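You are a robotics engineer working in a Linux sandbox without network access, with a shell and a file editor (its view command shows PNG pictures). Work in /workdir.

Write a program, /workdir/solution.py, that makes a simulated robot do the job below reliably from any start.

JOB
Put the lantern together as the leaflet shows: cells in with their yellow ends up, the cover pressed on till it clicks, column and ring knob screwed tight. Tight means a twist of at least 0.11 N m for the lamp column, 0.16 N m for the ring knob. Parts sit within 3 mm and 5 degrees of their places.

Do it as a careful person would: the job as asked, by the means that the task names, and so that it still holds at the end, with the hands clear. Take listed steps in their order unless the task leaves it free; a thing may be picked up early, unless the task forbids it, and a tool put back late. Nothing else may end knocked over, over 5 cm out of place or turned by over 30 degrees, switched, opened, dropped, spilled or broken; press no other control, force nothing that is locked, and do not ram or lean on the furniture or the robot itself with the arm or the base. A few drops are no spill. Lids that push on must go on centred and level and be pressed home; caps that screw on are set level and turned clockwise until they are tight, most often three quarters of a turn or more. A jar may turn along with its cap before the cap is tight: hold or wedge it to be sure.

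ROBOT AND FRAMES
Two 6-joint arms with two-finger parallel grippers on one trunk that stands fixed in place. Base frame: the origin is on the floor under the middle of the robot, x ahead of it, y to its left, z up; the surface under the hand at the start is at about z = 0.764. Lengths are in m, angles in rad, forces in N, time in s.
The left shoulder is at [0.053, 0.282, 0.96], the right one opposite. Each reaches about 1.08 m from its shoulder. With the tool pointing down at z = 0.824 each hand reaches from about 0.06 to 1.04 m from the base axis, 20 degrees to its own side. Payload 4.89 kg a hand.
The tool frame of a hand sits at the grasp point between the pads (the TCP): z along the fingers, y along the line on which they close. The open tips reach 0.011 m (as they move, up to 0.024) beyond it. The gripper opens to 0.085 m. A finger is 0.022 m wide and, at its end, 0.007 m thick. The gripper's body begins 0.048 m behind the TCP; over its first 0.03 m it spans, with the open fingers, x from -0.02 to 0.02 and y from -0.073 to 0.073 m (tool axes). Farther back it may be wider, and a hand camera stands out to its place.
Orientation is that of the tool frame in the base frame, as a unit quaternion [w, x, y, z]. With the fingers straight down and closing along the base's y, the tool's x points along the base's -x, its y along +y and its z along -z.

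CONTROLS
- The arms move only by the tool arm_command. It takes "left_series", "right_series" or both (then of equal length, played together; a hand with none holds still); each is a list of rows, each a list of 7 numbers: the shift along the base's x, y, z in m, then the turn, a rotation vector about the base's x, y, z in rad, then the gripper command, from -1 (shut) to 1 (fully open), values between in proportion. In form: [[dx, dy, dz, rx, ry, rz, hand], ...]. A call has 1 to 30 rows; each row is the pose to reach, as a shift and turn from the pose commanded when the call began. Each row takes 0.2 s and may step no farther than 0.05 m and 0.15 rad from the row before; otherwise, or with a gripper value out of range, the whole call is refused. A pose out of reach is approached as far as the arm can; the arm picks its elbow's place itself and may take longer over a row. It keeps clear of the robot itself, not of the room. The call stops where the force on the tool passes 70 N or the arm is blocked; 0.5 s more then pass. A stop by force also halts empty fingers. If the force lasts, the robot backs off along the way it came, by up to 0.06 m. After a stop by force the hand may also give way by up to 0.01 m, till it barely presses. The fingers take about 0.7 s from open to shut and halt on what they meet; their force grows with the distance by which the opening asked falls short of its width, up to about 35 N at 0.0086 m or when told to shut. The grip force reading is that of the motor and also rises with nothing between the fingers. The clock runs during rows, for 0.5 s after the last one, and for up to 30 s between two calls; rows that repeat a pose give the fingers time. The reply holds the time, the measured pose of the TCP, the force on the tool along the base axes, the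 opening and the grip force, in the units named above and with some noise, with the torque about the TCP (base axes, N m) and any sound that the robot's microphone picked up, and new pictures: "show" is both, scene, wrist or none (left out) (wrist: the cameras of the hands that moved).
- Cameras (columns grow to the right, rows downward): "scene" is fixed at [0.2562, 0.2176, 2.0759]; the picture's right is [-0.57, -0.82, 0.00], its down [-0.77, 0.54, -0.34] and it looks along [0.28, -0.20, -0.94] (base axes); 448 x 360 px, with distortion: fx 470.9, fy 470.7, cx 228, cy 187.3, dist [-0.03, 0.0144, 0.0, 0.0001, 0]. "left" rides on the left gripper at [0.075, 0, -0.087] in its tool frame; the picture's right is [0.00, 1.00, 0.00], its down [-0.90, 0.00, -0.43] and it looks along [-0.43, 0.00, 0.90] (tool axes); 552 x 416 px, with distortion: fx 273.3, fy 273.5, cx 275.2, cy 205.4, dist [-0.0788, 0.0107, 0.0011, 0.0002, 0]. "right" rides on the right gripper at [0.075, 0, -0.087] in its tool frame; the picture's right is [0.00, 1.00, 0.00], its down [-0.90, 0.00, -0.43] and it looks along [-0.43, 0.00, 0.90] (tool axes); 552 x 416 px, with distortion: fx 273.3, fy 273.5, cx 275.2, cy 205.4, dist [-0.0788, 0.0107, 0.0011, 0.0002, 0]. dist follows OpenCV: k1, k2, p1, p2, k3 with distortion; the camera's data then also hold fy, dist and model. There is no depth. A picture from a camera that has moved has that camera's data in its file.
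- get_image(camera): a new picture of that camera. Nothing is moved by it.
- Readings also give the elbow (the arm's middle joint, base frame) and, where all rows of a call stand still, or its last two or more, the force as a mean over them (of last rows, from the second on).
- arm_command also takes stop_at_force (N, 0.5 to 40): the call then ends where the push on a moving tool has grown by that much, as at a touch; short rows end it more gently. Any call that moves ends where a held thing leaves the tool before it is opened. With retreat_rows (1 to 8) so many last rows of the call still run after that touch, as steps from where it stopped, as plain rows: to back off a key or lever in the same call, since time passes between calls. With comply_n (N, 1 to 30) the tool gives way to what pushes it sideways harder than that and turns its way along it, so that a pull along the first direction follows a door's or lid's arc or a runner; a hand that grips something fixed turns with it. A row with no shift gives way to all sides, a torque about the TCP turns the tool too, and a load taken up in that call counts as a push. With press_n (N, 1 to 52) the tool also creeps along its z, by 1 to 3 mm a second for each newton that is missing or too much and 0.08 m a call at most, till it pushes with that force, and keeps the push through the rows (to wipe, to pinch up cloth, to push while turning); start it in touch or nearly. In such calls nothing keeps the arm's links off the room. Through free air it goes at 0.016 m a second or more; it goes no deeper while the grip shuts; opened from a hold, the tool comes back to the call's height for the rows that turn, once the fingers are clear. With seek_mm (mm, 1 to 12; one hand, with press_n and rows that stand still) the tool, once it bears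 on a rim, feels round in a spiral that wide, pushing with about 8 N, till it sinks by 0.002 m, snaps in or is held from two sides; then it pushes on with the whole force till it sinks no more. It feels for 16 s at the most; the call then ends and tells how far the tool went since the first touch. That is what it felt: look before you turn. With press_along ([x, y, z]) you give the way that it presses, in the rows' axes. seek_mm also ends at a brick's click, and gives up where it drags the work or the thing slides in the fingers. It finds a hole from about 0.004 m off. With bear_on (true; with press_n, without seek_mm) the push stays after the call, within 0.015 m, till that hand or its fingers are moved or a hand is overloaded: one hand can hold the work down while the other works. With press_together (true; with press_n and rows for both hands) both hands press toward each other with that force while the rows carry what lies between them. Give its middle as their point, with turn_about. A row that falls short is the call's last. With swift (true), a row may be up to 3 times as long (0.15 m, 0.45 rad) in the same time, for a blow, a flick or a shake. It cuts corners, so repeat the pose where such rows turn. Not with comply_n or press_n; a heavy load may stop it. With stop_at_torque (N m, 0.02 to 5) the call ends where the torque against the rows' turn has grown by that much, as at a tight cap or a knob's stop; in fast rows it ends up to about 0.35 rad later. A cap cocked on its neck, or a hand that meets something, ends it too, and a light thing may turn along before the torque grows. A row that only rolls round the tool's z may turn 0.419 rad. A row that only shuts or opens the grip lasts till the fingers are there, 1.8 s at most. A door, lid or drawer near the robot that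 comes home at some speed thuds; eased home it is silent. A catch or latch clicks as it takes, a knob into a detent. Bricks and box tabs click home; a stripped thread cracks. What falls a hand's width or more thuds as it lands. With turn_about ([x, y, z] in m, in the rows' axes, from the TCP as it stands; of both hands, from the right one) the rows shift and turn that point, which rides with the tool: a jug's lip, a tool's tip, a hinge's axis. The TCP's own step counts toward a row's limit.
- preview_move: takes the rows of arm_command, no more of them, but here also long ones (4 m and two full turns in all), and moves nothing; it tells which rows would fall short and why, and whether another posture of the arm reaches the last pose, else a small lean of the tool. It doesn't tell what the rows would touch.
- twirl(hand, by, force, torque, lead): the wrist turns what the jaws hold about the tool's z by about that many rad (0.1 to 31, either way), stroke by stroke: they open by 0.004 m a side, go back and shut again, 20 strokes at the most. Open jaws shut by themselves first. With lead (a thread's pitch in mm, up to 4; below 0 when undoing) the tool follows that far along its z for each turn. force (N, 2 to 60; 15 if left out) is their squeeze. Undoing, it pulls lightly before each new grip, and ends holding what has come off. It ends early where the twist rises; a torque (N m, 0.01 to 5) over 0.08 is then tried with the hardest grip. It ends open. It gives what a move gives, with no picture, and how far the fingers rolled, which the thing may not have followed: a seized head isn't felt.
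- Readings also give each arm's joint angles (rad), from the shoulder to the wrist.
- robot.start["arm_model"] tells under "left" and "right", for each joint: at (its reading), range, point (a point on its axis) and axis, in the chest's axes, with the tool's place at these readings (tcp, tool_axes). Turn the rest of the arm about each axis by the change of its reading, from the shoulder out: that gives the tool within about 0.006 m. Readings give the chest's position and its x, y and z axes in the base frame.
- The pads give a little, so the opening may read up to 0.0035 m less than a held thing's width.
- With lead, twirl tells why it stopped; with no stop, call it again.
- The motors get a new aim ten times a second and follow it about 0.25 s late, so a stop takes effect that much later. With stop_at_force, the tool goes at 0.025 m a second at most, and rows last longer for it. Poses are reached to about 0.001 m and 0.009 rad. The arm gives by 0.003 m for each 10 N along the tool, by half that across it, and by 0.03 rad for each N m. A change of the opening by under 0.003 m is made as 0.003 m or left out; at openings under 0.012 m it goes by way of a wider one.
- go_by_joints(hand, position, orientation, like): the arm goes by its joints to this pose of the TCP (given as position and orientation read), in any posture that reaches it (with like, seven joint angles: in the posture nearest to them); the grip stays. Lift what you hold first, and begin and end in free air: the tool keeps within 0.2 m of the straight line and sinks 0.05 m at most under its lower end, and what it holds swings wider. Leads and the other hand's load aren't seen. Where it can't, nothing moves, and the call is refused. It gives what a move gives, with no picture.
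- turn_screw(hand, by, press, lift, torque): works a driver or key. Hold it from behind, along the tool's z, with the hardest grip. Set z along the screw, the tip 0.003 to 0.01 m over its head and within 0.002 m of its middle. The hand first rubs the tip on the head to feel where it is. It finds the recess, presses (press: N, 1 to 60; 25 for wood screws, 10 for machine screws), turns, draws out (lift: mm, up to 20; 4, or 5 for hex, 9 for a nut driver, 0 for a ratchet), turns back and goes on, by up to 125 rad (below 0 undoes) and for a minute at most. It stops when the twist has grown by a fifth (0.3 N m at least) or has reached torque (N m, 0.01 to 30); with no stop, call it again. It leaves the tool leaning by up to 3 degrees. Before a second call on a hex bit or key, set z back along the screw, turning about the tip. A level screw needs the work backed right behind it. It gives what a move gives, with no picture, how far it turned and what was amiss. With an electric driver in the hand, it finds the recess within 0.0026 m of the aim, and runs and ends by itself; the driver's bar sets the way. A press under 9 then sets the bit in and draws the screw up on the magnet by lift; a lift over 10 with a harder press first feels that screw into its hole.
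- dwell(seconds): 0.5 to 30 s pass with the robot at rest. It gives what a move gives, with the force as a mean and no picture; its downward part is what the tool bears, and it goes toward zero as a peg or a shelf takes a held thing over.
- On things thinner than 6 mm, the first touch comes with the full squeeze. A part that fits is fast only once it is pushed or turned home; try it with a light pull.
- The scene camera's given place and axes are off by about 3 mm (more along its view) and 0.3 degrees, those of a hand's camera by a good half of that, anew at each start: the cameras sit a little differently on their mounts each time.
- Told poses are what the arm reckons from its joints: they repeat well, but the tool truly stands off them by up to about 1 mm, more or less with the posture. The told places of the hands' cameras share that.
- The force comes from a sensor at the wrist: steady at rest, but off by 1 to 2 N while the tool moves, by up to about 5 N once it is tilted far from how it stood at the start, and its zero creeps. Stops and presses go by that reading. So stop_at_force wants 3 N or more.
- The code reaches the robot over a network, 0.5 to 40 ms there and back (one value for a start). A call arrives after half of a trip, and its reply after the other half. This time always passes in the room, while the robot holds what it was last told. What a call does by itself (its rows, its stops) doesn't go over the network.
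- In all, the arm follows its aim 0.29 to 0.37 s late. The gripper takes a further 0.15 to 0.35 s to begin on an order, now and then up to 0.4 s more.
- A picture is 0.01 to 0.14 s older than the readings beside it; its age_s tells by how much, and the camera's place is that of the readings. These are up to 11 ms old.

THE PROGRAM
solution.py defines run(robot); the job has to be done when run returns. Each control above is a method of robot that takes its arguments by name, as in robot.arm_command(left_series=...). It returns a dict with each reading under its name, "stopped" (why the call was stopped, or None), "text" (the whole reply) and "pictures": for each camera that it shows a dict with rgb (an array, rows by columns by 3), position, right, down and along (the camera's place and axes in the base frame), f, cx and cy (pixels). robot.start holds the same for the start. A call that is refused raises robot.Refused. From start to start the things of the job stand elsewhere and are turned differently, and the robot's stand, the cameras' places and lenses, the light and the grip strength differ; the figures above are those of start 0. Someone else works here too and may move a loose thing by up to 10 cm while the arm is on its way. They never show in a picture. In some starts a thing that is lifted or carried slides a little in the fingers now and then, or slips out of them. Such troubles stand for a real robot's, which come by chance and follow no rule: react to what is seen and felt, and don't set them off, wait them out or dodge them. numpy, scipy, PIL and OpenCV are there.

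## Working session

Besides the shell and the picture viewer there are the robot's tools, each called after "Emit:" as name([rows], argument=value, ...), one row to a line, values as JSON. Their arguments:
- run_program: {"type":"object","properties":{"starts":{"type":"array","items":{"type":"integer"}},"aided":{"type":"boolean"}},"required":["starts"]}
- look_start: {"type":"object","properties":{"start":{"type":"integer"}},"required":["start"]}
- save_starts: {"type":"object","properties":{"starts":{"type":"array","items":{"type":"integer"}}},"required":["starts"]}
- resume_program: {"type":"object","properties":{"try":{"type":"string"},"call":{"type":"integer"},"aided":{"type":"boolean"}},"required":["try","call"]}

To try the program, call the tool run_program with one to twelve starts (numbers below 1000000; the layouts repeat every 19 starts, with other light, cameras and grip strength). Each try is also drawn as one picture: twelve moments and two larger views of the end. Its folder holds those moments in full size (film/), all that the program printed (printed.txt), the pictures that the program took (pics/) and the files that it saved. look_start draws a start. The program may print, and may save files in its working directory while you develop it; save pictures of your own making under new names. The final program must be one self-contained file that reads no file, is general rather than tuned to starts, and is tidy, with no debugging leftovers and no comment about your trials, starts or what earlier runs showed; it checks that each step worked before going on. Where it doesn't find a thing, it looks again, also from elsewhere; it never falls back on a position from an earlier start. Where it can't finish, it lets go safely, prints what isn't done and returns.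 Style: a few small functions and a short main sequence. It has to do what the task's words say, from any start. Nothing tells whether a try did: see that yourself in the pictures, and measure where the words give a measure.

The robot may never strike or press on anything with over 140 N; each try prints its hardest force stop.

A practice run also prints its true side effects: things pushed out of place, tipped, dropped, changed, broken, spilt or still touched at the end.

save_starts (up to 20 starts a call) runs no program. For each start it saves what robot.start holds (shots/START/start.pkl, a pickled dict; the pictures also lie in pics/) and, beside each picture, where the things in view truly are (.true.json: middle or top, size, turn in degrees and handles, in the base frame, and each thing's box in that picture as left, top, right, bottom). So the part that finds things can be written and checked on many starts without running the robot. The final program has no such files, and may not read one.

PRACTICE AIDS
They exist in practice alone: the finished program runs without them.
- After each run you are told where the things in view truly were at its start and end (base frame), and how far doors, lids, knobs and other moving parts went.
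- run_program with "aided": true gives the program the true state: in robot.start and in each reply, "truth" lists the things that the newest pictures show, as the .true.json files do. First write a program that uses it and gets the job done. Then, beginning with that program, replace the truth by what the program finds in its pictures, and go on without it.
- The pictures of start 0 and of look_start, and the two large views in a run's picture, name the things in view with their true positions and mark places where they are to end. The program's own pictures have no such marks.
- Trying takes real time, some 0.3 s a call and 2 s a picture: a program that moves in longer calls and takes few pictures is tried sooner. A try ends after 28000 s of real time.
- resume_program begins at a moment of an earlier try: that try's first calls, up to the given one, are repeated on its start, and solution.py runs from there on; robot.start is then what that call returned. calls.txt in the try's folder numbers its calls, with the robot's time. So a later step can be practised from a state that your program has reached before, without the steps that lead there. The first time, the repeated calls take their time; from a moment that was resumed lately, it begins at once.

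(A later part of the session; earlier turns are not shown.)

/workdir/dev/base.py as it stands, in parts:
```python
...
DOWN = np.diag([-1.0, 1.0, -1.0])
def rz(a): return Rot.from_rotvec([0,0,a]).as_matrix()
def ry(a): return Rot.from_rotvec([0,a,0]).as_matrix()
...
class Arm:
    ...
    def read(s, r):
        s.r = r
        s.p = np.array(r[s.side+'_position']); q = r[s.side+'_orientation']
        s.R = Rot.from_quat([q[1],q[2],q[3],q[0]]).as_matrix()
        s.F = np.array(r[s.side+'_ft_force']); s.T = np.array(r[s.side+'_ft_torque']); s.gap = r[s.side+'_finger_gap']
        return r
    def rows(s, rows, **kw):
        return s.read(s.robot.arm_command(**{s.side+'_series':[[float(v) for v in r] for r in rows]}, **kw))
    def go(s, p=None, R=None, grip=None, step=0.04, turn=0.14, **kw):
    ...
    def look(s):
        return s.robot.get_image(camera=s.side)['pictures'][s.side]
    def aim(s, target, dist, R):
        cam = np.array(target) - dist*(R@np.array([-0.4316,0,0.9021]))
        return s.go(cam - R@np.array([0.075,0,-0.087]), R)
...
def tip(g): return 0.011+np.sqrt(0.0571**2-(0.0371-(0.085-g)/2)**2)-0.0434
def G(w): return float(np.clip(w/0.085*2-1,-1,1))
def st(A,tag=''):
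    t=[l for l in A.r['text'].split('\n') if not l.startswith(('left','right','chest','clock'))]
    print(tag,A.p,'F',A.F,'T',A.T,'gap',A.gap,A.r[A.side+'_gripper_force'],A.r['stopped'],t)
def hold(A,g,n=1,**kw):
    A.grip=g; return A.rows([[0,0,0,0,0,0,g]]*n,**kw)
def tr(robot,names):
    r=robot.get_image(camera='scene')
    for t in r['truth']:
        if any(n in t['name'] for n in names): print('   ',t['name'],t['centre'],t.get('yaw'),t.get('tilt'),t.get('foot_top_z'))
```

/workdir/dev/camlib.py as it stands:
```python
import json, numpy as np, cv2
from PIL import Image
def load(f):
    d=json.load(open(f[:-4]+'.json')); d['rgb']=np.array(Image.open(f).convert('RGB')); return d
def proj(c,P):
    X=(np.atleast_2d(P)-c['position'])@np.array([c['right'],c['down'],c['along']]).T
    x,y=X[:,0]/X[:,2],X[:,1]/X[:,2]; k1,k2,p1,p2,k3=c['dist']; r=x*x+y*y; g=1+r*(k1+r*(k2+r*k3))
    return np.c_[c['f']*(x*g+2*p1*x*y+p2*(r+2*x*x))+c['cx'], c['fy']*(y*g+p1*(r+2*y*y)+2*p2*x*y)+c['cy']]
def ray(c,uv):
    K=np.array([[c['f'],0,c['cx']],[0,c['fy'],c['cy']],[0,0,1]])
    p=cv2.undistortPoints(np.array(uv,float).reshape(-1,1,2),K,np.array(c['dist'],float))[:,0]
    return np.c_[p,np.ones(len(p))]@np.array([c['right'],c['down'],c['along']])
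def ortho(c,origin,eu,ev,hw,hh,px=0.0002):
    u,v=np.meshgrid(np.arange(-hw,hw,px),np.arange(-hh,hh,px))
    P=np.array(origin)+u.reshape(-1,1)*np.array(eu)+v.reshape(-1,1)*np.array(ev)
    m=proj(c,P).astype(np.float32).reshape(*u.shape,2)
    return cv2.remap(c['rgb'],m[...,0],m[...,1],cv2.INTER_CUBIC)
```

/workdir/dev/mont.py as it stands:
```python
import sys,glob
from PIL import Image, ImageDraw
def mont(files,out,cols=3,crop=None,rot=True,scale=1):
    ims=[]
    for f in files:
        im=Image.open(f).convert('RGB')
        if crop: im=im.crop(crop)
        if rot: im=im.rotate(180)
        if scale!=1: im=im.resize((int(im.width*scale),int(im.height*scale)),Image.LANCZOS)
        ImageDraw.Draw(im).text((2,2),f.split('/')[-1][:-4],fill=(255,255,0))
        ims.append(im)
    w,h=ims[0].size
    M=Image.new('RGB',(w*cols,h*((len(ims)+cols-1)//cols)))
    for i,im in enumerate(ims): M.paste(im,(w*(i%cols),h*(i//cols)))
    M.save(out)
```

Emit:
run_program(starts=[4], aided=true)

```text
start 4: the program ran to its end; ended at 77 s after 59 calls; force stops 0; side effects: none; picture: runs/004_start4/film.png
truly, at the start (base frame, m): rechargeable cell middle [0.643, -0.108, 0.804], turned -17.0 degrees; rechargeable cell middle [0.613, -0.063, 0.804], turned 81.0 degrees; rechargeable cell middle [0.607, 0.027, 0.804], turned -74.0 degrees; reflector cone middle [0.722, -0.156, 0.781], turned 13.0 degrees; lantern globe middle [0.781, -0.268, 0.819], turned 46.0 degrees; lantern hood middle [0.593, -0.27, 0.785], turned -109.0 degrees; battery cover middle [0.842, 0.199, 0.802], turned -158.0 degrees; lamp column middle [0.813, -0.17, 0.829], turned -90.0 degrees; ring knob middle [0.858, -0.112, 0.786], turned 73.0 degrees; rubber mallet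 middle [0.76, -0.5, 0.793], turned 6.0 degrees; lantern base middle [0.733, -0.03, 0.796], turned -90.0 degrees; right tool box catch middle [0.738, -0.677, 0.896], turned to 0.0 degrees (shut 0.0, open 100.0); lantern parts board middle [0.743, -0.03, 0.776], turned -90.0 degrees
truly, at the end (base frame, m): reflector cone middle [0.722, -0.156, 0.781], turned 13.0 degrees; lantern globe middle [0.781, -0.268, 0.819], turned 46.0 degrees; lantern hood middle [0.593, -0.27, 0.785], turned -109.0 degrees; battery cover middle [0.735, -0.031, 0.843], turned -158.0 degrees; lamp column middle [0.813, -0.17, 0.829], turned -90.0 degrees; ring knob middle [0.857, -0.115, 0.786], turned 73.0 degrees; right tool box catch middle [0.738, -0.677, 0.896], turned to 0.0 degrees (shut 0.0, open 100.0)
truly, parts that move: right tool box catch turns from 0 (shut) to 100 (open) degrees: 0 at the start, 0 to 0 on the way, 0 at the end
] F [ 0.4  1.  -0.4] T [-0.16  0.02  0.02] gap 0.0182 37.8 None []
in [ 0.7209 -0.0514  0.8505] F [-0.5 -0.2  1.6] T [ 0.01 -0.13  0.03] gap 0.0182 38.0 stopped in row 2 (left hand): the force on the tool changed by as much as was asked; the commanded pose now lies on the row's line, as far along as the tool got ["stopped in row 2 (left hand): the force on the tool changed by as much as was asked; the commanded pose now lies on the row's line, as far along as the tool got"]
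cover touch [0.8416 0.199  0.8255] F [ 0.7 -0.6  0. ] T [0.05 0.1  0.01] gap 0.0701 0.0 stopped in row 4 (left hand): the force on the tool changed by as much as was asked; the commanded pose now lies on the row's line, as far along as the tool got ["stopped in row 4 (left hand): the force on the tool changed by as much as was asked; the commanded pose now lies on the row's line, as far along as the tool got"]
cover grasp [0.8414 0.199  0.8319] F [-0.7  0.4 -0.1] T [-0.06 -0.11  0.03] gap 0.0486 37.5 None []
lifted [0.8422 0.1989 0.9599] F [-0.2  0.4 -0.8] T [-0.06 -0.03  0.  ] gap 0.0486 37.6 None []
    rechargeable cell [0.757, -0.03, 0.81] -16.0 0 [0.778, 0.843]
    rechargeable cell [0.72, -0.009, 0.81] 79.0 0 [0.778, 0.843]
    rechargeable cell [0.72, -0.052, 0.81] -74.0 0 [0.778, 0.843]
    battery cover [0.843, 0.199, 0.931] -158.0 0 [0.9, 0.961]
    lantern base [0.732, -0.03, 0.796] -89.0 0 [0.772, 0.82]
cover on [ 0.7333 -0.0304  0.8736] F [-0.6  0.7  1.5] T [-0.07 -0.06  0.04] gap 0.0486 37.7 stopped in row 2 (left hand): the force on the tool changed by as much as was asked; the commanded pose now lies on the row's line, as far along as the tool got ["stopped in row 2 (left hand): the force on the tool changed by as much as was asked; the commanded pose now lies on the row's line, as far along as the tool got"]
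press 10 [ 0.7335 -0.0306  0.8732] F [-1.7  1.   9.4] T [-0.04 -0.1   0.04] gap 0.0486 37.8 None []
press 20 [ 0.7331 -0.0307  0.8719] F [-4.2  2.1 18.9] T [ 0.05 -0.03  0.05] gap 0.0486 37.6 None ['heard: snap']
press 30 [ 0.7333 -0.0307  0.8719] F [-5.8  0.7 29.6] T [0.16 0.07 0.07] gap 0.0486 37.9 None []
press 40 [ 0.7336 -0.0308  0.8713] F [-6.4  2.6 38.6] T [ 0.03 -0.06  0.04] gap 0.0486 38.0 None []
    rechargeable cell [0.759, -0.031, 0.81] -16.0 0 [0.778, 0.843]
    rechargeable cell [0.723, -0.01, 0.81] 79.0 0 [0.778, 0.843]
    rechargeable cell [0.723, -0.052, 0.81] -73.0 0 [0.778, 0.843]
    battery cover [0.735, -0.031, 0.843] -158.0 0 [0.812, 0.873]
```

```bash
cd /workdir; cut -c1-130 runs/004_start4/printed.txt | head -6; python3 -c "
import sys; sys.path.insert(0,'dev')
from mont import *
f=[x for x in sorted(glob.glob('runs/004_start4/pics/*left.png')) if '000_' not in x]
print(f)
mont([f[0],f[1],f[5],f[6],f[7],f[9]],'tmp/a.png',3,crop=(126,60,426,360),scale=1.3)
"
```

```text
grasp [ 0.6427 -0.1074  0.8442] F [-0.3  0.3  0.7] T [-0.01 -0.07  0.02] gap 0.0182 38.0 None []
in [ 0.7579 -0.0299  0.8501] F [0.8 0.2 0.7] T [-0.04  0.07  0.05] gap 0.0182 37.9 stopped in row 2 (left hand): the force on the 
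grasp [ 0.6134 -0.0635  0.8447] F [0.1 0.1 0.3] T [-0.02  0.01  0.04] gap 0.0179 37.7 None []
in [ 0.7201 -0.0083  0.863 ] F [-0.3  1.1  1.5] T [-0.17 -0.06  0.02] gap 0.0179 38.0 stopped in row 2 (left hand): the force on t
grasp [0.6078 0.0273 0.8445] F [ 0.4  1.  -0.4] T [-0.16  0.02  0.02] gap 0.0182 37.8 None []
in [ 0.7209 -0.0514  0.8505] F [-0.5 -0.2  1.6] T [ 0.01 -0.13  0.03] gap 0.0182 38.0 stopped in row 2 (left hand): the force on t
['runs/004_start4/pics/007_left.png', 'runs/004_start4/pics/012_left.png', 'runs/004_start4/pics/022_left.png', 'runs/004_start4/pics/026_left.png', 'runs/004_start4/pics/036_left.png', 'runs/004_start4/pics/041_left.png', 'runs/004_start4/pics/054_left.png', 'runs/004_start4/pics/058_left.png', 'runs/004_start4/pics/061_left.png', 'runs/004_start4/pics/067_left.png']
```

View /workdir/tmp/a.png

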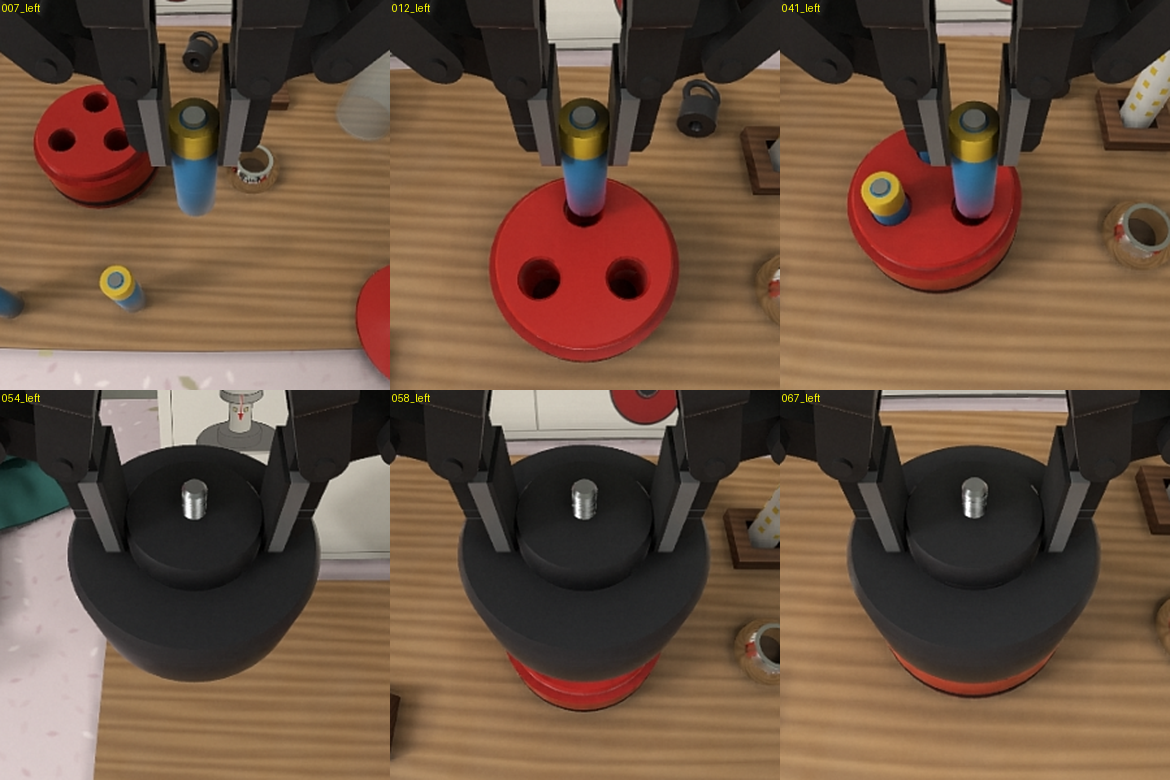

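```bash
cd /workdir; sed -i "s/t=\[l for l in A.r\['text'\].split('\\\\n') if not l.startswith(('left','right','chest','clock'))\]/t=[l[:260] for l in A.r['text'].split('\\\\n') if not l.startswith(('left','right','chest','clock'))]/; s/A.r\['stopped'\],t)/t)/" dev/base.py; grep -n "def st" -A3 dev/base.py; cat dev/base.py - > solution.py <<'E'
def run(robot):
    L, R = Arm(robot,'left'), Arm(robot,'right')
    b=np.array([0.735,-0.031]); c=[0.813,-0.17]
    R.go([c[0],c[1],0.98],DOWN,grip=G(0.045)); R.go([c[0],c[1],0.852]); hold(R,-1); st(R,'grasp')
    R.go([c[0],c[1],0.99]); R.look()
    R.go([b[0],b[1],0.99]); R.go([b[0],b[1],0.965]); R.look()
    R.go([b[0],b[1],0.93],stop_at_force=4); st(R,'touch'); R.look()
    tr(robot,['column','base','cover'])
    hold(R,-1,3,press_n=8,seek_mm=4); st(R,'seek')
    tr(robot,['column','base','cover'])
    for i in range(3):
        R.read(robot.twirl(hand='right',by=12,force=15,torque=0.14,lead=1.25)); st(R,'twirl'); R.look()
        tr(robot,['column','base','cover'])
E
```

```text
37:def st(A,tag=''):
38-    t=[l[:260] for l in A.r['text'].split('\n') if not l.startswith(('left','right','chest','clock'))]
39-    print(tag,A.p,'F',A.F,'T',A.T,'gap',A.gap,A.r[A.side+'_gripper_force'],t)
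40-def hold(A,g,n=1,**kw):
```

Emit:
resume_program(try="004_start4", call=59, aided=true)

```text
start 4: the program ran to its end; ended at 251 s after 22 calls; force stops 0; side effects: none; picture: runs/005_start4/film.png
truly, at the start (base frame, m): rechargeable cell middle [0.643, -0.108, 0.804], turned -17.0 degrees; rechargeable cell middle [0.613, -0.063, 0.804], turned 81.0 degrees; rechargeable cell middle [0.607, 0.027, 0.804], turned -74.0 degrees; reflector cone middle [0.722, -0.156, 0.781], turned 13.0 degrees; lantern globe middle [0.781, -0.268, 0.819], turned 46.0 degrees; lantern hood middle [0.593, -0.27, 0.785], turned -109.0 degrees; battery cover middle [0.842, 0.199, 0.802], turned -158.0 degrees; lamp column middle [0.813, -0.17, 0.829], turned -90.0 degrees; ring knob middle [0.858, -0.112, 0.786], turned 73.0 degrees; rubber mallet middle [0.76, -0.5, 0.793], turned 6.0 degrees; lantern base middle [0.733, -0.03, 0.796], turned -90.0 degrees; right tool box catch middle [0.738, -0.677, 0.896], turned to 0.0 degrees (shut 0.0, open 100.0); lantern parts board middle [0.743, -0.03, 0.776], turned -90.0 degrees
truly, at the end (base frame, m): rechargeable cell middle [0.74, -0.006, 0.81], turned 64.0 degrees; rechargeable cell middle [0.713, -0.039, 0.81], turned 159.0 degrees; rechargeable cell middle [0.755, -0.045, 0.81], turned 7.0 degrees; reflector cone middle [0.722, -0.156, 0.781], turned 13.0 degrees; lantern globe middle [0.781, -0.268, 0.819], turned 46.0 degrees; lantern hood middle [0.593, -0.27, 0.785], turned -109.0 degrees; battery cover middle [0.736, -0.03, 0.843], turned -78.0 degrees; lamp column middle [0.736, -0.03, 0.918], turned 8.0 degrees; ring knob middle [0.857, -0.115, 0.786], turned 73.0 degrees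; lantern base middle [0.736, -0.03, 0.796], turned -9.0 degrees; lantern parts board middle [0.743, -0.03, 0.776], turned -90.0 degrees; lantern leaflet middle [1.028, 0.015, 0.897], turned -89.0 degrees
truly, parts that move: right tool box catch turns from 0 (shut) to 100 (open) degrees: 0 at the start, 0 to 0 on the way, 0 at the end
grasp [ 0.8137 -0.1705  0.852 ] F [0.6 0.8 1. ] T [-0.11  0.07  0.  ] gap 0.024 37.7 []
touch [ 0.735  -0.0309  0.9449] F [0.8 0.7 1.4] T [-0.03  0.07  0.  ] gap 0.024 37.7 ["stopped in row 1 (right hand): the force on the tool changed by as much as was asked; the commanded pose now lies on the row's line, as far along as the tool got"]
    battery cover [0.735, -0.031, 0.843] -158.0 0 [0.812, 0.873]
    lamp column [0.735, -0.031, 0.922] -90.0 0 [0.865, 0.979]
    lantern base [0.735, -0.031, 0.796] -89.0 0 [0.772, 0.82]
seek [ 0.7348 -0.0308  0.9449] F [0.5 0.  8.8] T [-0.1   0.02  0.01] gap 0.024 38.1 ['the right tool went since the first touch: [-0.0003, 0.0, 0.0]']
    battery cover [0.734, -0.031, 0.843] -155.0 0 [0.812, 0.873]
    lamp column [0.734, -0.031, 0.922] -91.0 0 [0.865, 0.979]
    lantern base [0.735, -0.031, 0.796] -86.0 0 [0.772, 0.82]
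twirl [ 0.7341 -0.0299  0.9438] F [0.  0.5 0.5] T [-0.07  0.01  0.  ] gap 0.0355 0.1 ['fingers rolled: 12.008', 'strokes: 6']
    battery cover [0.733, -0.031, 0.843] 116.0 0 [0.812, 0.873]
    lamp column [0.733, -0.031, 0.92] -58.0 0 [0.863, 0.977]
    lantern base [0.733, -0.031, 0.796] -176.0 0 [0.772, 0.82]
twirl [ 0.7346 -0.0301  0.9441] F [-0.1  0.6  0.5] T [-0.08 -0.01 -0.01] gap 0.0355 0.0 ['fingers rolled: 12.008', 'strokes: 5']
    battery cover [0.736, -0.03, 0.843] -112.0 0 [0.812, 0.873]
    lamp column [0.736, -0.03, 0.918] -25.0 0 [0.861, 0.975]
    lantern base [0.736, -0.03, 0.796] -43.0 0 [0.772, 0.82]
twirl [ 0.7347 -0.0312  0.9451] F [-0.4  0.4  0.2] T [-0.05 -0.04 -0.01] gap 0.0355 0.1 ['fingers rolled: 12.008', 'strokes: 5']
    battery cover [0.736, -0.03, 0.843] -78.0 0 [0.812, 0.873]
    lamp column [0.736, -0.03, 0.918] 8.0 0 [0.861, 0.975]
    lantern base [0.736, -0.03, 0.796] -9.0 0 [0.772, 0.82]
```

```bash
cd /workdir; cat >> dev/base.py <<'E'
def frame(az,tilt,roll=0): return rz(az-np.pi)@ry(-tilt)@DOWN@rz(roll)
E
cat dev/base.py - > solution.py <<'E'
def run(robot):
    L, R = Arm(robot,'left'), Arm(robot,'right')
    b=np.array([0.736,-0.03,0.85])
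    az=2.1; F=frame(az,0.9); u=np.array([np.cos(az),np.sin(az),0])
    p=b+u*0.038-F[:,2]*0.024+[0,0,0.009]
    L.go(p+u*0.1+[0,0,0.1],F,grip=-1); st(L,'pre'); L.go(p+[0,0,0.01]); st(L,'pre2')
    L.go(p-[0,0,0.01],stop_at_force=4); st(L,'touch')
    hold(L,-1,3,press_n=15,press_along=[0,0,-1],bear_on=True); st(L,'bear'); L.look()
    R.read(robot.twirl(hand='right',by=12,force=15,torque=0.14,lead=1.25)); st(R,'twirl'); R.look(); L.look()
    tr(robot,['column','base','cover'])
    R.read(robot.dwell(seconds=1)); st(R,'open')
    hold(R,-1); R.read(robot.dwell(seconds=1)); st(R,'closed')
    for i in range(16):
        R.rows([[0,0,0,0,0,-0.08,-1]]*4); 
        print(round(Rot.from_matrix(R.R@DOWN).as_rotvec()[2],3),R.T,R.F,[l for l in R.r['text'].split('\n') if 'heard' in l], [t['yaw'] for t in robot.get_image(camera='scene')['truth'] if 'column' in t['name'] or 'cover' in t['name'] or 'base' in t['name']])
    print(R.r['text'])
E
```

```text
(no output)
```

Emit:
resume_program(try="005_start4", call=81, aided=true)

```text
start 4: the program ran to its end; ended at 299 s after 44 calls; force stops 0; side effects: ln cover is still touched; ln column is still touched; picture: runs/006_start4/film.png
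truly, at the start (base frame, m): rechargeable cell middle [0.643, -0.108, 0.804], turned -17.0 degrees; rechargeable cell middle [0.613, -0.063, 0.804], turned 81.0 degrees; rechargeable cell middle [0.607, 0.027, 0.804], turned -74.0 degrees; reflector cone middle [0.722, -0.156, 0.781], turned 13.0 degrees; lantern globe middle [0.781, -0.268, 0.819], turned 46.0 degrees; lantern hood middle [0.593, -0.27, 0.785], turned -109.0 degrees; battery cover middle [0.842, 0.199, 0.802], turned -158.0 degrees; lamp column middle [0.813, -0.17, 0.829], turned -90.0 degrees; ring knob middle [0.858, -0.112, 0.786], turned 73.0 degrees; rubber mallet middle [0.76, -0.5, 0.793], turned 6.0 degrees; lantern base middle [0.733, -0.03, 0.796], turned -90.0 degrees; right tool box catch middle [0.738, -0.677, 0.896], turned to 0.0 degrees (shut 0.0, open 100.0); lantern parts board middle [0.743, -0.03, 0.776], turned -90.0 degrees
truly, at the end (base frame, m): reflector cone middle [0.722, -0.156, 0.781], turned 13.0 degrees; lantern globe middle [0.781, -0.268, 0.819], turned 46.0 degrees; lantern hood middle [0.593, -0.27, 0.785], turned -109.0 degrees; battery cover middle [0.73, -0.04, 0.843], turned -98.0 degrees; lamp column middle [0.73, -0.039, 0.918], turned -42.0 degrees; ring knob middle [0.857, -0.115, 0.786], turned 73.0 degrees; lantern base middle [0.73, -0.04, 0.796], turned -29.0 degrees; lantern parts board middle [0.743, -0.03, 0.776], turned -90.0 degrees; lantern leaflet middle [1.028, 0.015, 0.897], turned -89.0 degrees
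truly, parts that move: right tool box catch turns from 0 (shut) to 100 (open) degrees: 0 at the start, 0 to 0 on the way, 0 at the end
rist rose to the torque asked for']
    battery cover [0.737, -0.032, 0.843] -78.0 0 [0.812, 0.873]
    lamp column [0.737, -0.032, 0.918] -13.0 0 [0.861, 0.975]
    lantern base [0.737, -0.033, 0.796] -9.0 0 [0.772, 0.82]
open [ 0.7365 -0.0319  0.9468] F [-0.2  0.8 -0.2] T [-0.1  -0.02 -0.01] gap 0.0352 0.0 []
closed [ 0.7366 -0.0316  0.9463] F [-0.1  0.8 -0.1] T [-0.14 -0.16  0.01] gap 0.0237 37.7 []
-1.639 [ 0.   -0.04  0.05] [ 0.2 -1.8  0.2] [] [-78.0, -18.0, -10.0]
-1.719 [-0.15 -0.03  0.12] [-0.2 -2.8  0.7] [] [-79.0, -22.0, -10.0]
-1.795 [-0.03  0.07  0.29] [-2.2 -4.1  0.5] [] [-81.0, -25.0, -12.0]
-1.872 [-0.27 -0.04  0.39] [-4.2 -3.1  0.5] [] [-83.0, -27.0, -15.0]
-1.951 [-0.05 -0.02  0.48] [-5.7 -3.1  0.1] [] [-85.0, -29.0, -17.0]
-2.024 [-0.23 -0.04  0.43] [-5.3 -2.7  0.6] [] [-86.0, -30.0, -17.0]
-2.115 [-0.13  0.15  0.25] [-2.7 -3.1  0.4] [] [-86.0, -31.0, -18.0]
-2.19 [-0.17  0.06  0.3 ] [-2.5 -3.5  0.6] [] [-87.0, -32.0, -19.0]
-2.272 [-0.03  0.04  0.26] [-2.2 -4.   0.4] [] [-88.0, -33.0, -20.0]
-2.354 [-0.15  0.13  0.34] [-3.5 -3.6  0.5] [] [-90.0, -34.0, -21.0]
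-2.431 [-0.09  0.01  0.38] [-4.1 -4.9  0.3] [] [-92.0, -36.0, -23.0]
-2.509 [-0.29  0.03  0.42] [-4.  -5.4 -0.2] [] [-96.0, -40.0, -27.0]
-2.587 [-0.24  0.03  0.42] [-4.  -6.7  2.3] [] [-97.0, -41.0, -28.0]
-2.671 [-0.4   0.05  0.36] [-2.5 -5.7  0.2] [] [-97.0, -42.0, -29.0]
-2.71 [-0.22 -0.06  0.38] [-3.2 -3.5  1. ] [] [-98.0, -42.0, -29.0]
-2.71 [-0.15 -0.04  0.37] [-5.1 -2.6  1.4] [] [-98.0, -42.0, -29.0]
clock: 299.0
left_position: [0.7087, 0.0225, 0.8613]
left_orientation: [0.384, 0.448, 0.779, -0.214]
left_ft_force: [4.6, 9.1, 14.6]
left_still pressing with: 15
left_ft_torque: [-0.5, 0.01, -0.27]
left_finger_gap: 0.0
left_gripper_force: 30.4
left_joint angles: [0.175, 0.749, 0.0, 1.805, 3.257, 0.932, -0.627]
left_elbow: [0.3439, 0.3631, 1.2711]
right_position: [0.7369, -0.0362, 0.9465]
right_orientation: [-0.004, 0.977, 0.214, 0.006]
right_ft_force: [-5.1, -2.6, 1.4]
right_ft_torque: [-0.15, -0.04, 0.37]
right_finger_gap: 0.024
right_gripper_force: 37.8
right_joint angles: [0.34, 0.726, 0.0, 1.08, 1.819, 1.564, 3.051]
right_elbow: [0.324, -0.319, 1.2781]
right hand out of reach, approached as far as the arm can: row 1 (row 1: joint 6 at its end (1 is at the shoulder); short by 0.001 m and 0.07 rad)
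right joints allow a turn about the tool's z of: [0.0, -6.109]
chest position: [-0.0005, 0.0001, 0.96]
chest axes: [[1.0, 0.0, 0.0005], [0.0, 1.0, -0.0001], [-0.0005, 0.0001, 1.0]]
```

```bash
cd /workdir; cut -c1-260 runs/006_start4/printed.txt | head -5
```

```text
pre [0.6566 0.1051 0.9738] F [ 2.6  1.9 -1.8] T [-0.34  0.11 -0.33] gap 0.0 30.4 []
pre2 [0.7076 0.0192 0.8835] F [ 2.3  2.4 -1.8] T [-0.37  0.09 -0.35] gap 0.0 31.0 []
touch [0.7074 0.0198 0.8685] F [ 2.7  3.1 -0.9] T [-0.35  0.15 -0.39] gap 0.0 31.0 ["stopped in row 1 (left hand): the force on the tool changed by as much as was asked; the commanded pose now lies on the row's line, as far along as the tool got"]
bear [0.7072 0.0202 0.8681] F [ 1.7  2.8 18.5] T [-0.57  0.07 -0.45] gap 0.0 28.7 []
twirl [ 0.7365 -0.0318  0.9468] F [-0.2  0.9 -0.2] T [-0.13 -0.02 -0.02] gap 0.0352 0.0 ['fingers rolled: 0.0', 'strokes: 2', 'stopped: the twist at the wrist rose to the torque asked for']
```

View /workdir/runs/006_start4/film.png

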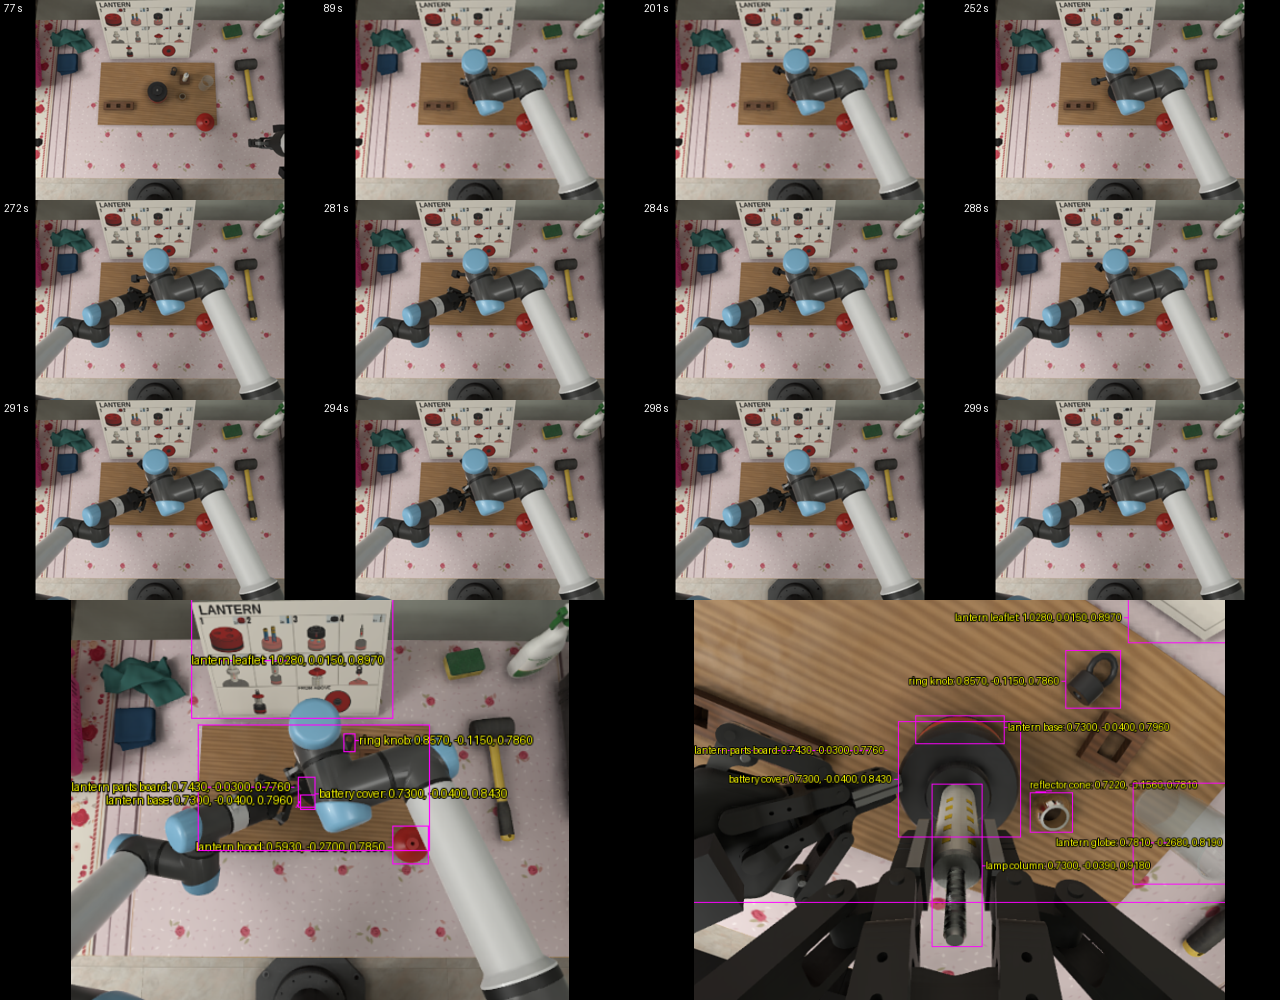

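```bash
cd /workdir; sed -n 80,92p runs/006_start4/calls.txt; cat dev/base.py - > solution.py <<'E'
def run(robot):
    L, R = Arm(robot,'left'), Arm(robot,'right')
    L.grip=-1; R.grip=G(0.04)
    L.go(L.p+[0,0,0.02]); L.go(L.p+[-0.05,0.1,0.1]); L.go([0.5,0.4,1.1],DOWN)
    R.go(R.p+[0,0,0.1]); R.go(R.p+[0,-0.1,0.03],DOWN,grip=1)
    c=np.array([0.722,-0.156,0.781])
    R.go([0.6,-0.156,0.95])
    R.aim(c,0.12,frame(np.pi,0.4)); R.look()
    R.go(R.p+[0,0,0.1])
    R.go([0.65,-0.156,0.95],frame(np.pi,0.0))
    R.aim(c,0.13,frame(np.pi,0.0)); R.look()
    R.go(R.p+[0,0,0.1])
    for y in (0.0,0.06):
        R.aim([0.737,-0.032+y,0.90],0.2,frame(np.pi,0.9)); R.look()
    R.go([0.6,-0.156,0.95])
E
```

```text
80 252.3 s get_image
81 252.3 s get_image
82 255.0 s arm_command
83 256.4 s arm_command
84 258.0 s arm_command
85 259.2 s arm_command
86 259.2 s get_image
87 271.9 s twirl
88 271.9 s get_image
89 272.0 s get_image
90 272.0 s get_image
91 273.5 s dwell
92 274.7 s arm_command
```

Emit:
resume_program(try="006_start4", call=87, aided=true)

```text
start 4: the program ran to its end; ended at 295 s after 18 calls; force stops 0; side effects: none; picture: runs/007_start4/film.png
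truly, at the start (base frame, m): rechargeable cell middle [0.643, -0.108, 0.804], turned -17.0 degrees; rechargeable cell middle [0.613, -0.063, 0.804], turned 81.0 degrees; rechargeable cell middle [0.607, 0.027, 0.804], turned -74.0 degrees; reflector cone middle [0.722, -0.156, 0.781], turned 13.0 degrees; lantern globe middle [0.781, -0.268, 0.819], turned 46.0 degrees; lantern hood middle [0.593, -0.27, 0.785], turned -109.0 degrees; battery cover middle [0.842, 0.199, 0.802], turned -158.0 degrees; lamp column middle [0.813, -0.17, 0.829], turned -90.0 degrees; ring knob middle [0.858, -0.112, 0.786], turned 73.0 degrees; rubber mallet middle [0.76, -0.5, 0.793], turned 6.0 degrees; lantern base middle [0.733, -0.03, 0.796], turned -90.0 degrees; right tool box catch middle [0.738, -0.677, 0.896], turned to 0.0 degrees (shut 0.0, open 100.0); lantern parts board middle [0.743, -0.03, 0.776], turned -90.0 degrees
truly, at the end (base frame, m): reflector cone middle [0.722, -0.156, 0.781], turned 13.0 degrees; lantern globe middle [0.781, -0.268, 0.819], turned 46.0 degrees; lantern hood middle [0.593, -0.27, 0.785], turned -109.0 degrees; battery cover middle [0.737, -0.032, 0.843], turned -78.0 degrees; lamp column middle [0.737, -0.032, 0.918], turned -13.0 degrees; ring knob middle [0.857, -0.115, 0.786], turned 73.0 degrees; lantern base middle [0.737, -0.032, 0.796], turned -9.0 degrees; lantern parts board middle [0.743, -0.03, 0.776], turned -90.0 degrees; rubber mallet middle [0.76, -0.5, 0.793], turned 6.0 degrees
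truly, parts that move: right tool box catch turns from 0 (shut) to 100 (open) degrees: 0 at the start, 0 to 0 on the way, 0 at the end
```

```bash
cd /workdir; python3 -c "
import sys; sys.path.insert(0,'dev')
from mont import *
f=[x for x in sorted(glob.glob('runs/007_start4/pics/*right.png')) if '000_' not in x]
print(f)
mont(f[-4:-2],'tmp/a.png',2,crop=(206,135,346,275),scale=4)
"
```

```text
['runs/007_start4/pics/120_right.png', 'runs/007_start4/pics/125_right.png', 'runs/007_start4/pics/128_right.png', 'runs/007_start4/pics/130_right.png']
```

View /workdir/tmp/a.png

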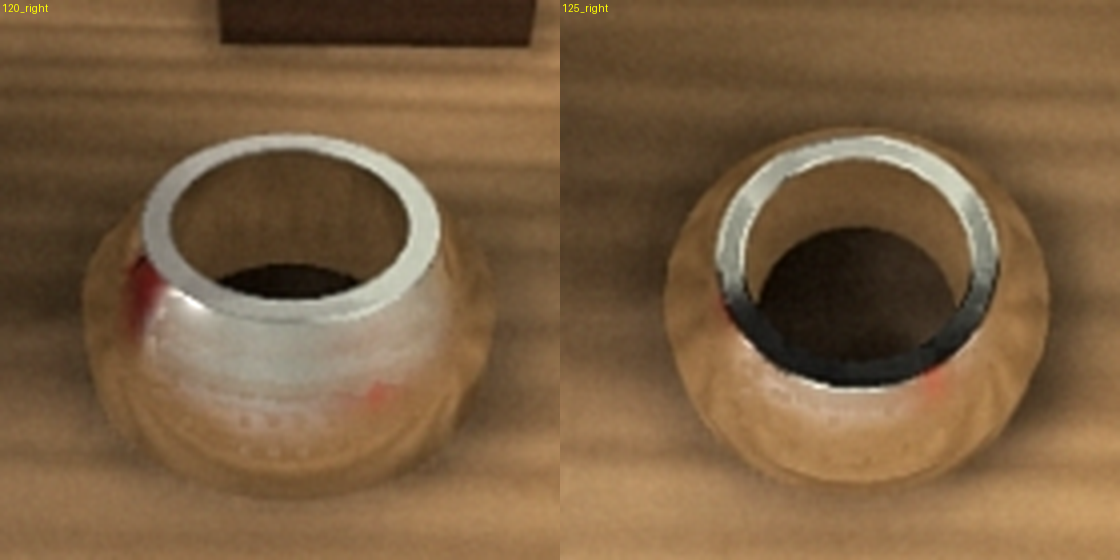

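```bash
cd /workdir; python3 -c "
from PIL import Image
a=Image.open('runs/002_start4/pics/006_left.png').rotate(180)
b=Image.open('runs/002_start4/pics/010_left.png').rotate(180)
M=Image.new('RGB',(1200,440))
M.paste(a.crop((165,145,275,255)).resize((440,440),Image.LANCZOS),(0,0))
M.paste(a.crop((235,252,305,362)).resize((280,440),Image.LANCZOS),(440,0))
M.paste(b.crop((240,140,460,250)).resize((480,240),Image.LANCZOS),(720,0))
M.save('tmp/a.png')
"
```

```text
(no output)
```

View /workdir/tmp/a.png

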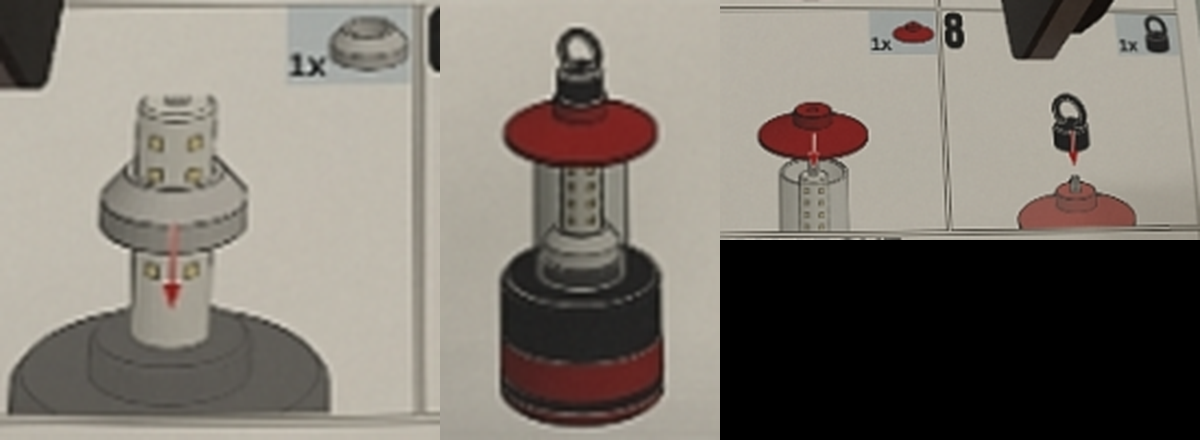

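```bash
cd /workdir; cat dev/base.py - > solution.py <<'E'
def run(robot):
    L, R = Arm(robot,'left'), Arm(robot,'right')
    b=np.array([0.737,-0.032,0]); up=np.array([0,0,1.0])
    c=np.array([0.722,-0.156,0.772])
    F=frame(np.pi+0.1,0.7)
    off=F@[0.007,0,tip(0.043)]
    p=c+up*0.0045-off
    R.go(p+up*0.1,F,grip=G(0.058)); R.go(p+up*0.02);R.go(p); hold(R,-1); st(R,'cone'); R.look()
    R.go(p+up*0.23); R.look()
    L.aim(R.p,0.3,frame(np.pi/2,1.0)); L.look()
    L.go(L.p+[0,0.15,0.05])
    q=b+up*(0.862+0.0045)-off
    R.go(q+up*0.13); R.go(q+up*0.09); R.look()
    R.go(q-up*0.01,stop_at_force=4); st(R,'down'); print(R.p-q); R.look()
    hold(R,G(0.06)); R.go(R.p-F[:,2]*0.08); R.go(R.p+up*0.1)
    tr(robot,['cone','column','cover'])
    c=np.array([0.781,-0.268,0.867])
    R.go(c+up*0.1,DOWN,grip=1); R.go(c-up*0.008); hold(R,-1); st(R,'globe'); R.look()
    R.go(c+up*0.21); R.look(); R.go(b+up*1.077); st(R); R.go(b+up*0.97); R.look()
    R.go(b+up*0.92,stop_at_force=4); st(R,'down'); R.look()
    hold(R,G(0.075)); R.go(R.p+up*0.1); tr(robot,['cone','column','cover','globe'])
    c=np.array([0.593,-0.27,0.798])
    R.go(c+up*0.2,DOWN,grip=G(0.05)); R.go(c+up*(tip(0.032)-0.008)); hold(R,-1); st(R,'hood'); R.look()
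    R.go(c+up*0.24); R.look(); R.go(b+up*1.038); R.look()
    R.go(b+up*0.95,stop_at_force=4); st(R,'down'); R.look()
    hold(R,G(0.05)); R.go(R.p+up*0.05); R.look(); tr(robot,['cone','column','cover','globe','hood'])
E
```

```text
(no output)
```

Emit:
resume_program(try="007_start4", call=105, aided=true)

```text
start 4: the program ran to its end; ended at 351 s after 47 calls; force stops 0; side effects: none; picture: runs/008_start4/film.png
truly, at the start (base frame, m): rechargeable cell middle [0.643, -0.108, 0.804], turned -17.0 degrees; rechargeable cell middle [0.613, -0.063, 0.804], turned 81.0 degrees; rechargeable cell middle [0.607, 0.027, 0.804], turned -74.0 degrees; reflector cone middle [0.722, -0.156, 0.781], turned 13.0 degrees; lantern globe middle [0.781, -0.268, 0.819], turned 46.0 degrees; lantern hood middle [0.593, -0.27, 0.785], turned -109.0 degrees; battery cover middle [0.842, 0.199, 0.802], turned -158.0 degrees; lamp column middle [0.813, -0.17, 0.829], turned -90.0 degrees; ring knob middle [0.858, -0.112, 0.786], turned 73.0 degrees; rubber mallet middle [0.76, -0.5, 0.793], turned 6.0 degrees; lantern base middle [0.733, -0.03, 0.796], turned -90.0 degrees; right tool box catch middle [0.738, -0.677, 0.896], turned to 0.0 degrees (shut 0.0, open 100.0); lantern parts board middle [0.743, -0.03, 0.776], turned -90.0 degrees
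truly, at the end (base frame, m): reflector cone middle [0.737, -0.032, 0.87], turned 12.0 degrees; lantern globe middle [0.737, -0.032, 0.897], turned 46.0 degrees; lantern hood middle [0.737, -0.032, 0.951], turned -103.0 degrees; battery cover middle [0.737, -0.032, 0.843], turned -78.0 degrees; lamp column middle [0.737, -0.032, 0.918], turned -13.0 degrees; ring knob middle [0.857, -0.115, 0.786], turned 73.0 degrees; lantern base middle [0.737, -0.032, 0.796], turned -9.0 degrees; lantern parts board middle [0.743, -0.03, 0.776], turned -90.0 degrees; lantern leaflet middle [1.028, 0.015, 0.897], turned -89.0 degrees
truly, parts that move: right tool box catch turns from 0 (shut) to 100 (open) degrees: 0 at the start, 0 to 0 on the way, 0 at the end; spray bottle trigger turns from 0 (shut) to 20 (open) degrees: -0 at the start, -0 to -0 on the way, -0 at the end; left tool box catch turns from 0 (shut) to 100 (open) degrees: 0 at the start, 0 to 0 on the way, 0 at the end
cone [ 0.7131 -0.1569  0.7976] F [ 2.6 -1.8  2.6] T [0.21 0.58 0.22] gap 0.0445 37.6 []
down [ 0.7282 -0.0324  0.8871] F [ 2.2 -0.5  2.7] T [0.08 0.4  0.1 ] gap 0.0445 37.9 ["stopped in row 3 (right hand): the force on the tool changed by as much as was asked; the commanded pose now lies on the row's line, as far along as the tool got"]
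[ 0.00022047  0.00050507 -0.00102915]
    reflector cone [0.737, -0.032, 0.87] 12.0 0 [0.861, 0.879]
    battery cover [0.737, -0.032, 0.843] -78.0 0 [0.812, 0.873]
    lamp column [0.737, -0.032, 0.918] -13.0 0 [0.861, 0.975]
globe [ 0.7811 -0.2676  0.8586] F [0.2 0.5 0. ] T [-0.05  0.04  0.01] gap 0.0557 37.5 []
 [ 0.737  -0.0314  1.077 ] F [ 0.3  0.1 -0.1] T [0.02 0.02 0.  ] gap 0.0557 37.5 []
down [ 0.7372 -0.0319  0.9357] F [0.6 0.7 1.3] T [-0.07  0.02  0.01] gap 0.0557 37.5 ["stopped in row 2 (right hand): the force on the tool changed by as much as was asked; the commanded pose now lies on the row's line, as far along as the tool got"]
    reflector cone [0.737, -0.032, 0.87] 12.0 0 [0.861, 0.879]
    lantern globe [0.737, -0.032, 0.897] 46.0 0 [0.849, 0.944]
    battery cover [0.737, -0.032, 0.843] -78.0 0 [0.812, 0.873]
    lamp column [0.737, -0.032, 0.918] -13.0 0 [0.861, 0.975]
hood [ 0.5934 -0.2698  0.8148] F [-0.3  0.4  1.5] T [-0.06 -0.03  0.02] gap 0.032 37.9 []
down [ 0.7375 -0.0322  0.9806] F [-0.5 -0.3  1.6] T [ 0.05 -0.11  0.02] gap 0.0317 37.7 ["stopped in row 3 (right hand): the force on the tool changed by as much as was asked; the commanded pose now lies on the row's line, as far along as the tool got"]
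    reflector cone [0.737, -0.032, 0.87] 12.0 0 [0.861, 0.879]
    lantern globe [0.737, -0.032, 0.897] 46.0 0 [0.849, 0.944]
    lantern hood [0.737, -0.032, 0.951] -103.0 0 [0.938, 0.964]
    battery cover [0.737, -0.032, 0.843] -78.0 0 [0.812, 0.873]
    lamp column [0.737, -0.032, 0.918] -13.0 0 [0.861, 0.975]
```

```bash
cd /workdir; python3 -c "
import sys; sys.path.insert(0,'dev')
from mont import *
f=[x for x in sorted(glob.glob('runs/008_start4/pics/*.png')) if '000_' not in x and 'scene' not in x]
print([x[-13:] for x in f])
f=f[-15:]
mont([f[i] for i in (1,2,4,5,6,8,11,12)],'tmp/a.png',4,crop=(116,40,436,380),scale=1.1)
"
```

```text
['138_right.png', '140_right.png', '/142_left.png', '147_right.png', '149_right.png', '157_right.png', '159_right.png', '162_right.png', '164_right.png', '171_right.png', '173_right.png', '175_right.png', '177_right.png', '180_right.png']
```

View /workdir/tmp/a.png

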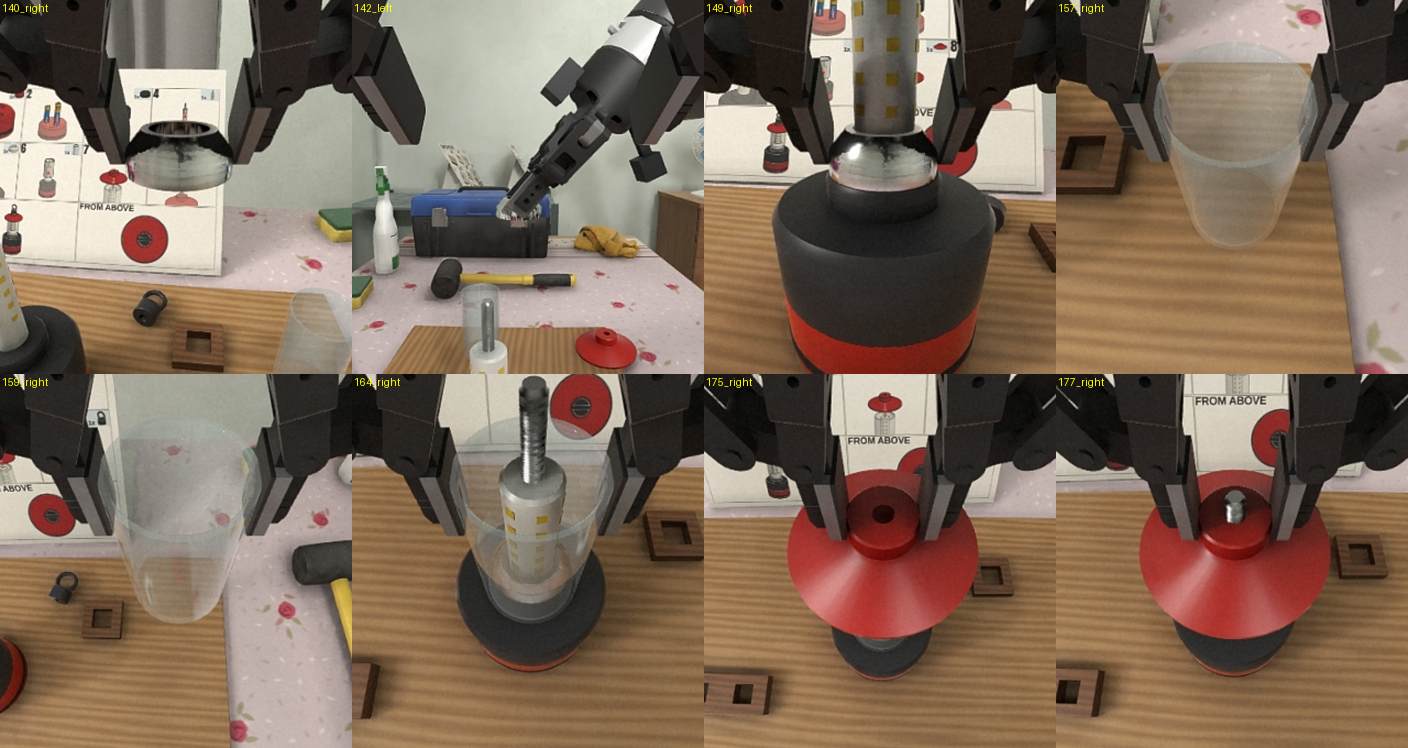

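```bash
cd /workdir; python3 - <<'E'
import sys; sys.path.insert(0,'dev')
from camlib import *
c=load('runs/008_start4/pics/142_left.png'); r=load('runs/008_start4/pics/140_right.png')
y=np.array(r['right']); z=np.array(r['along'])*0.9021-np.array(r['down'])*0.4316; x=np.cross(y,z)
tcp=np.array(r['position'])-0.075*x+0.087*z
im=ortho(c,tcp-0.1*z,z,x,0.15,0.11,0.0003).copy()
for k in range(-250,50,10):
    X=int((k+250)/0.3); cv2.line(im,(X,0),(X,12),(0,255,0),1)
    if k%50==0: cv2.putText(im,str(k),(X,25),0,0.5,(0,255,0)); cv2.line(im,(X,0),(X,740),(0,160,0),1)
for k in range(-100,110,10):
    Y=int((k+110)/0.3); cv2.line(im,(0,Y),(12,Y),(0,255,0),1)
    if k%50==0: cv2.putText(im,str(k),(15,Y),0,0.5,(0,255,0)); cv2.line(im,(0,Y),(1000,Y),(0,160,0),1)
Image.fromarray(im).save('tmp/a.png')
E
```

```text
(no output)
```

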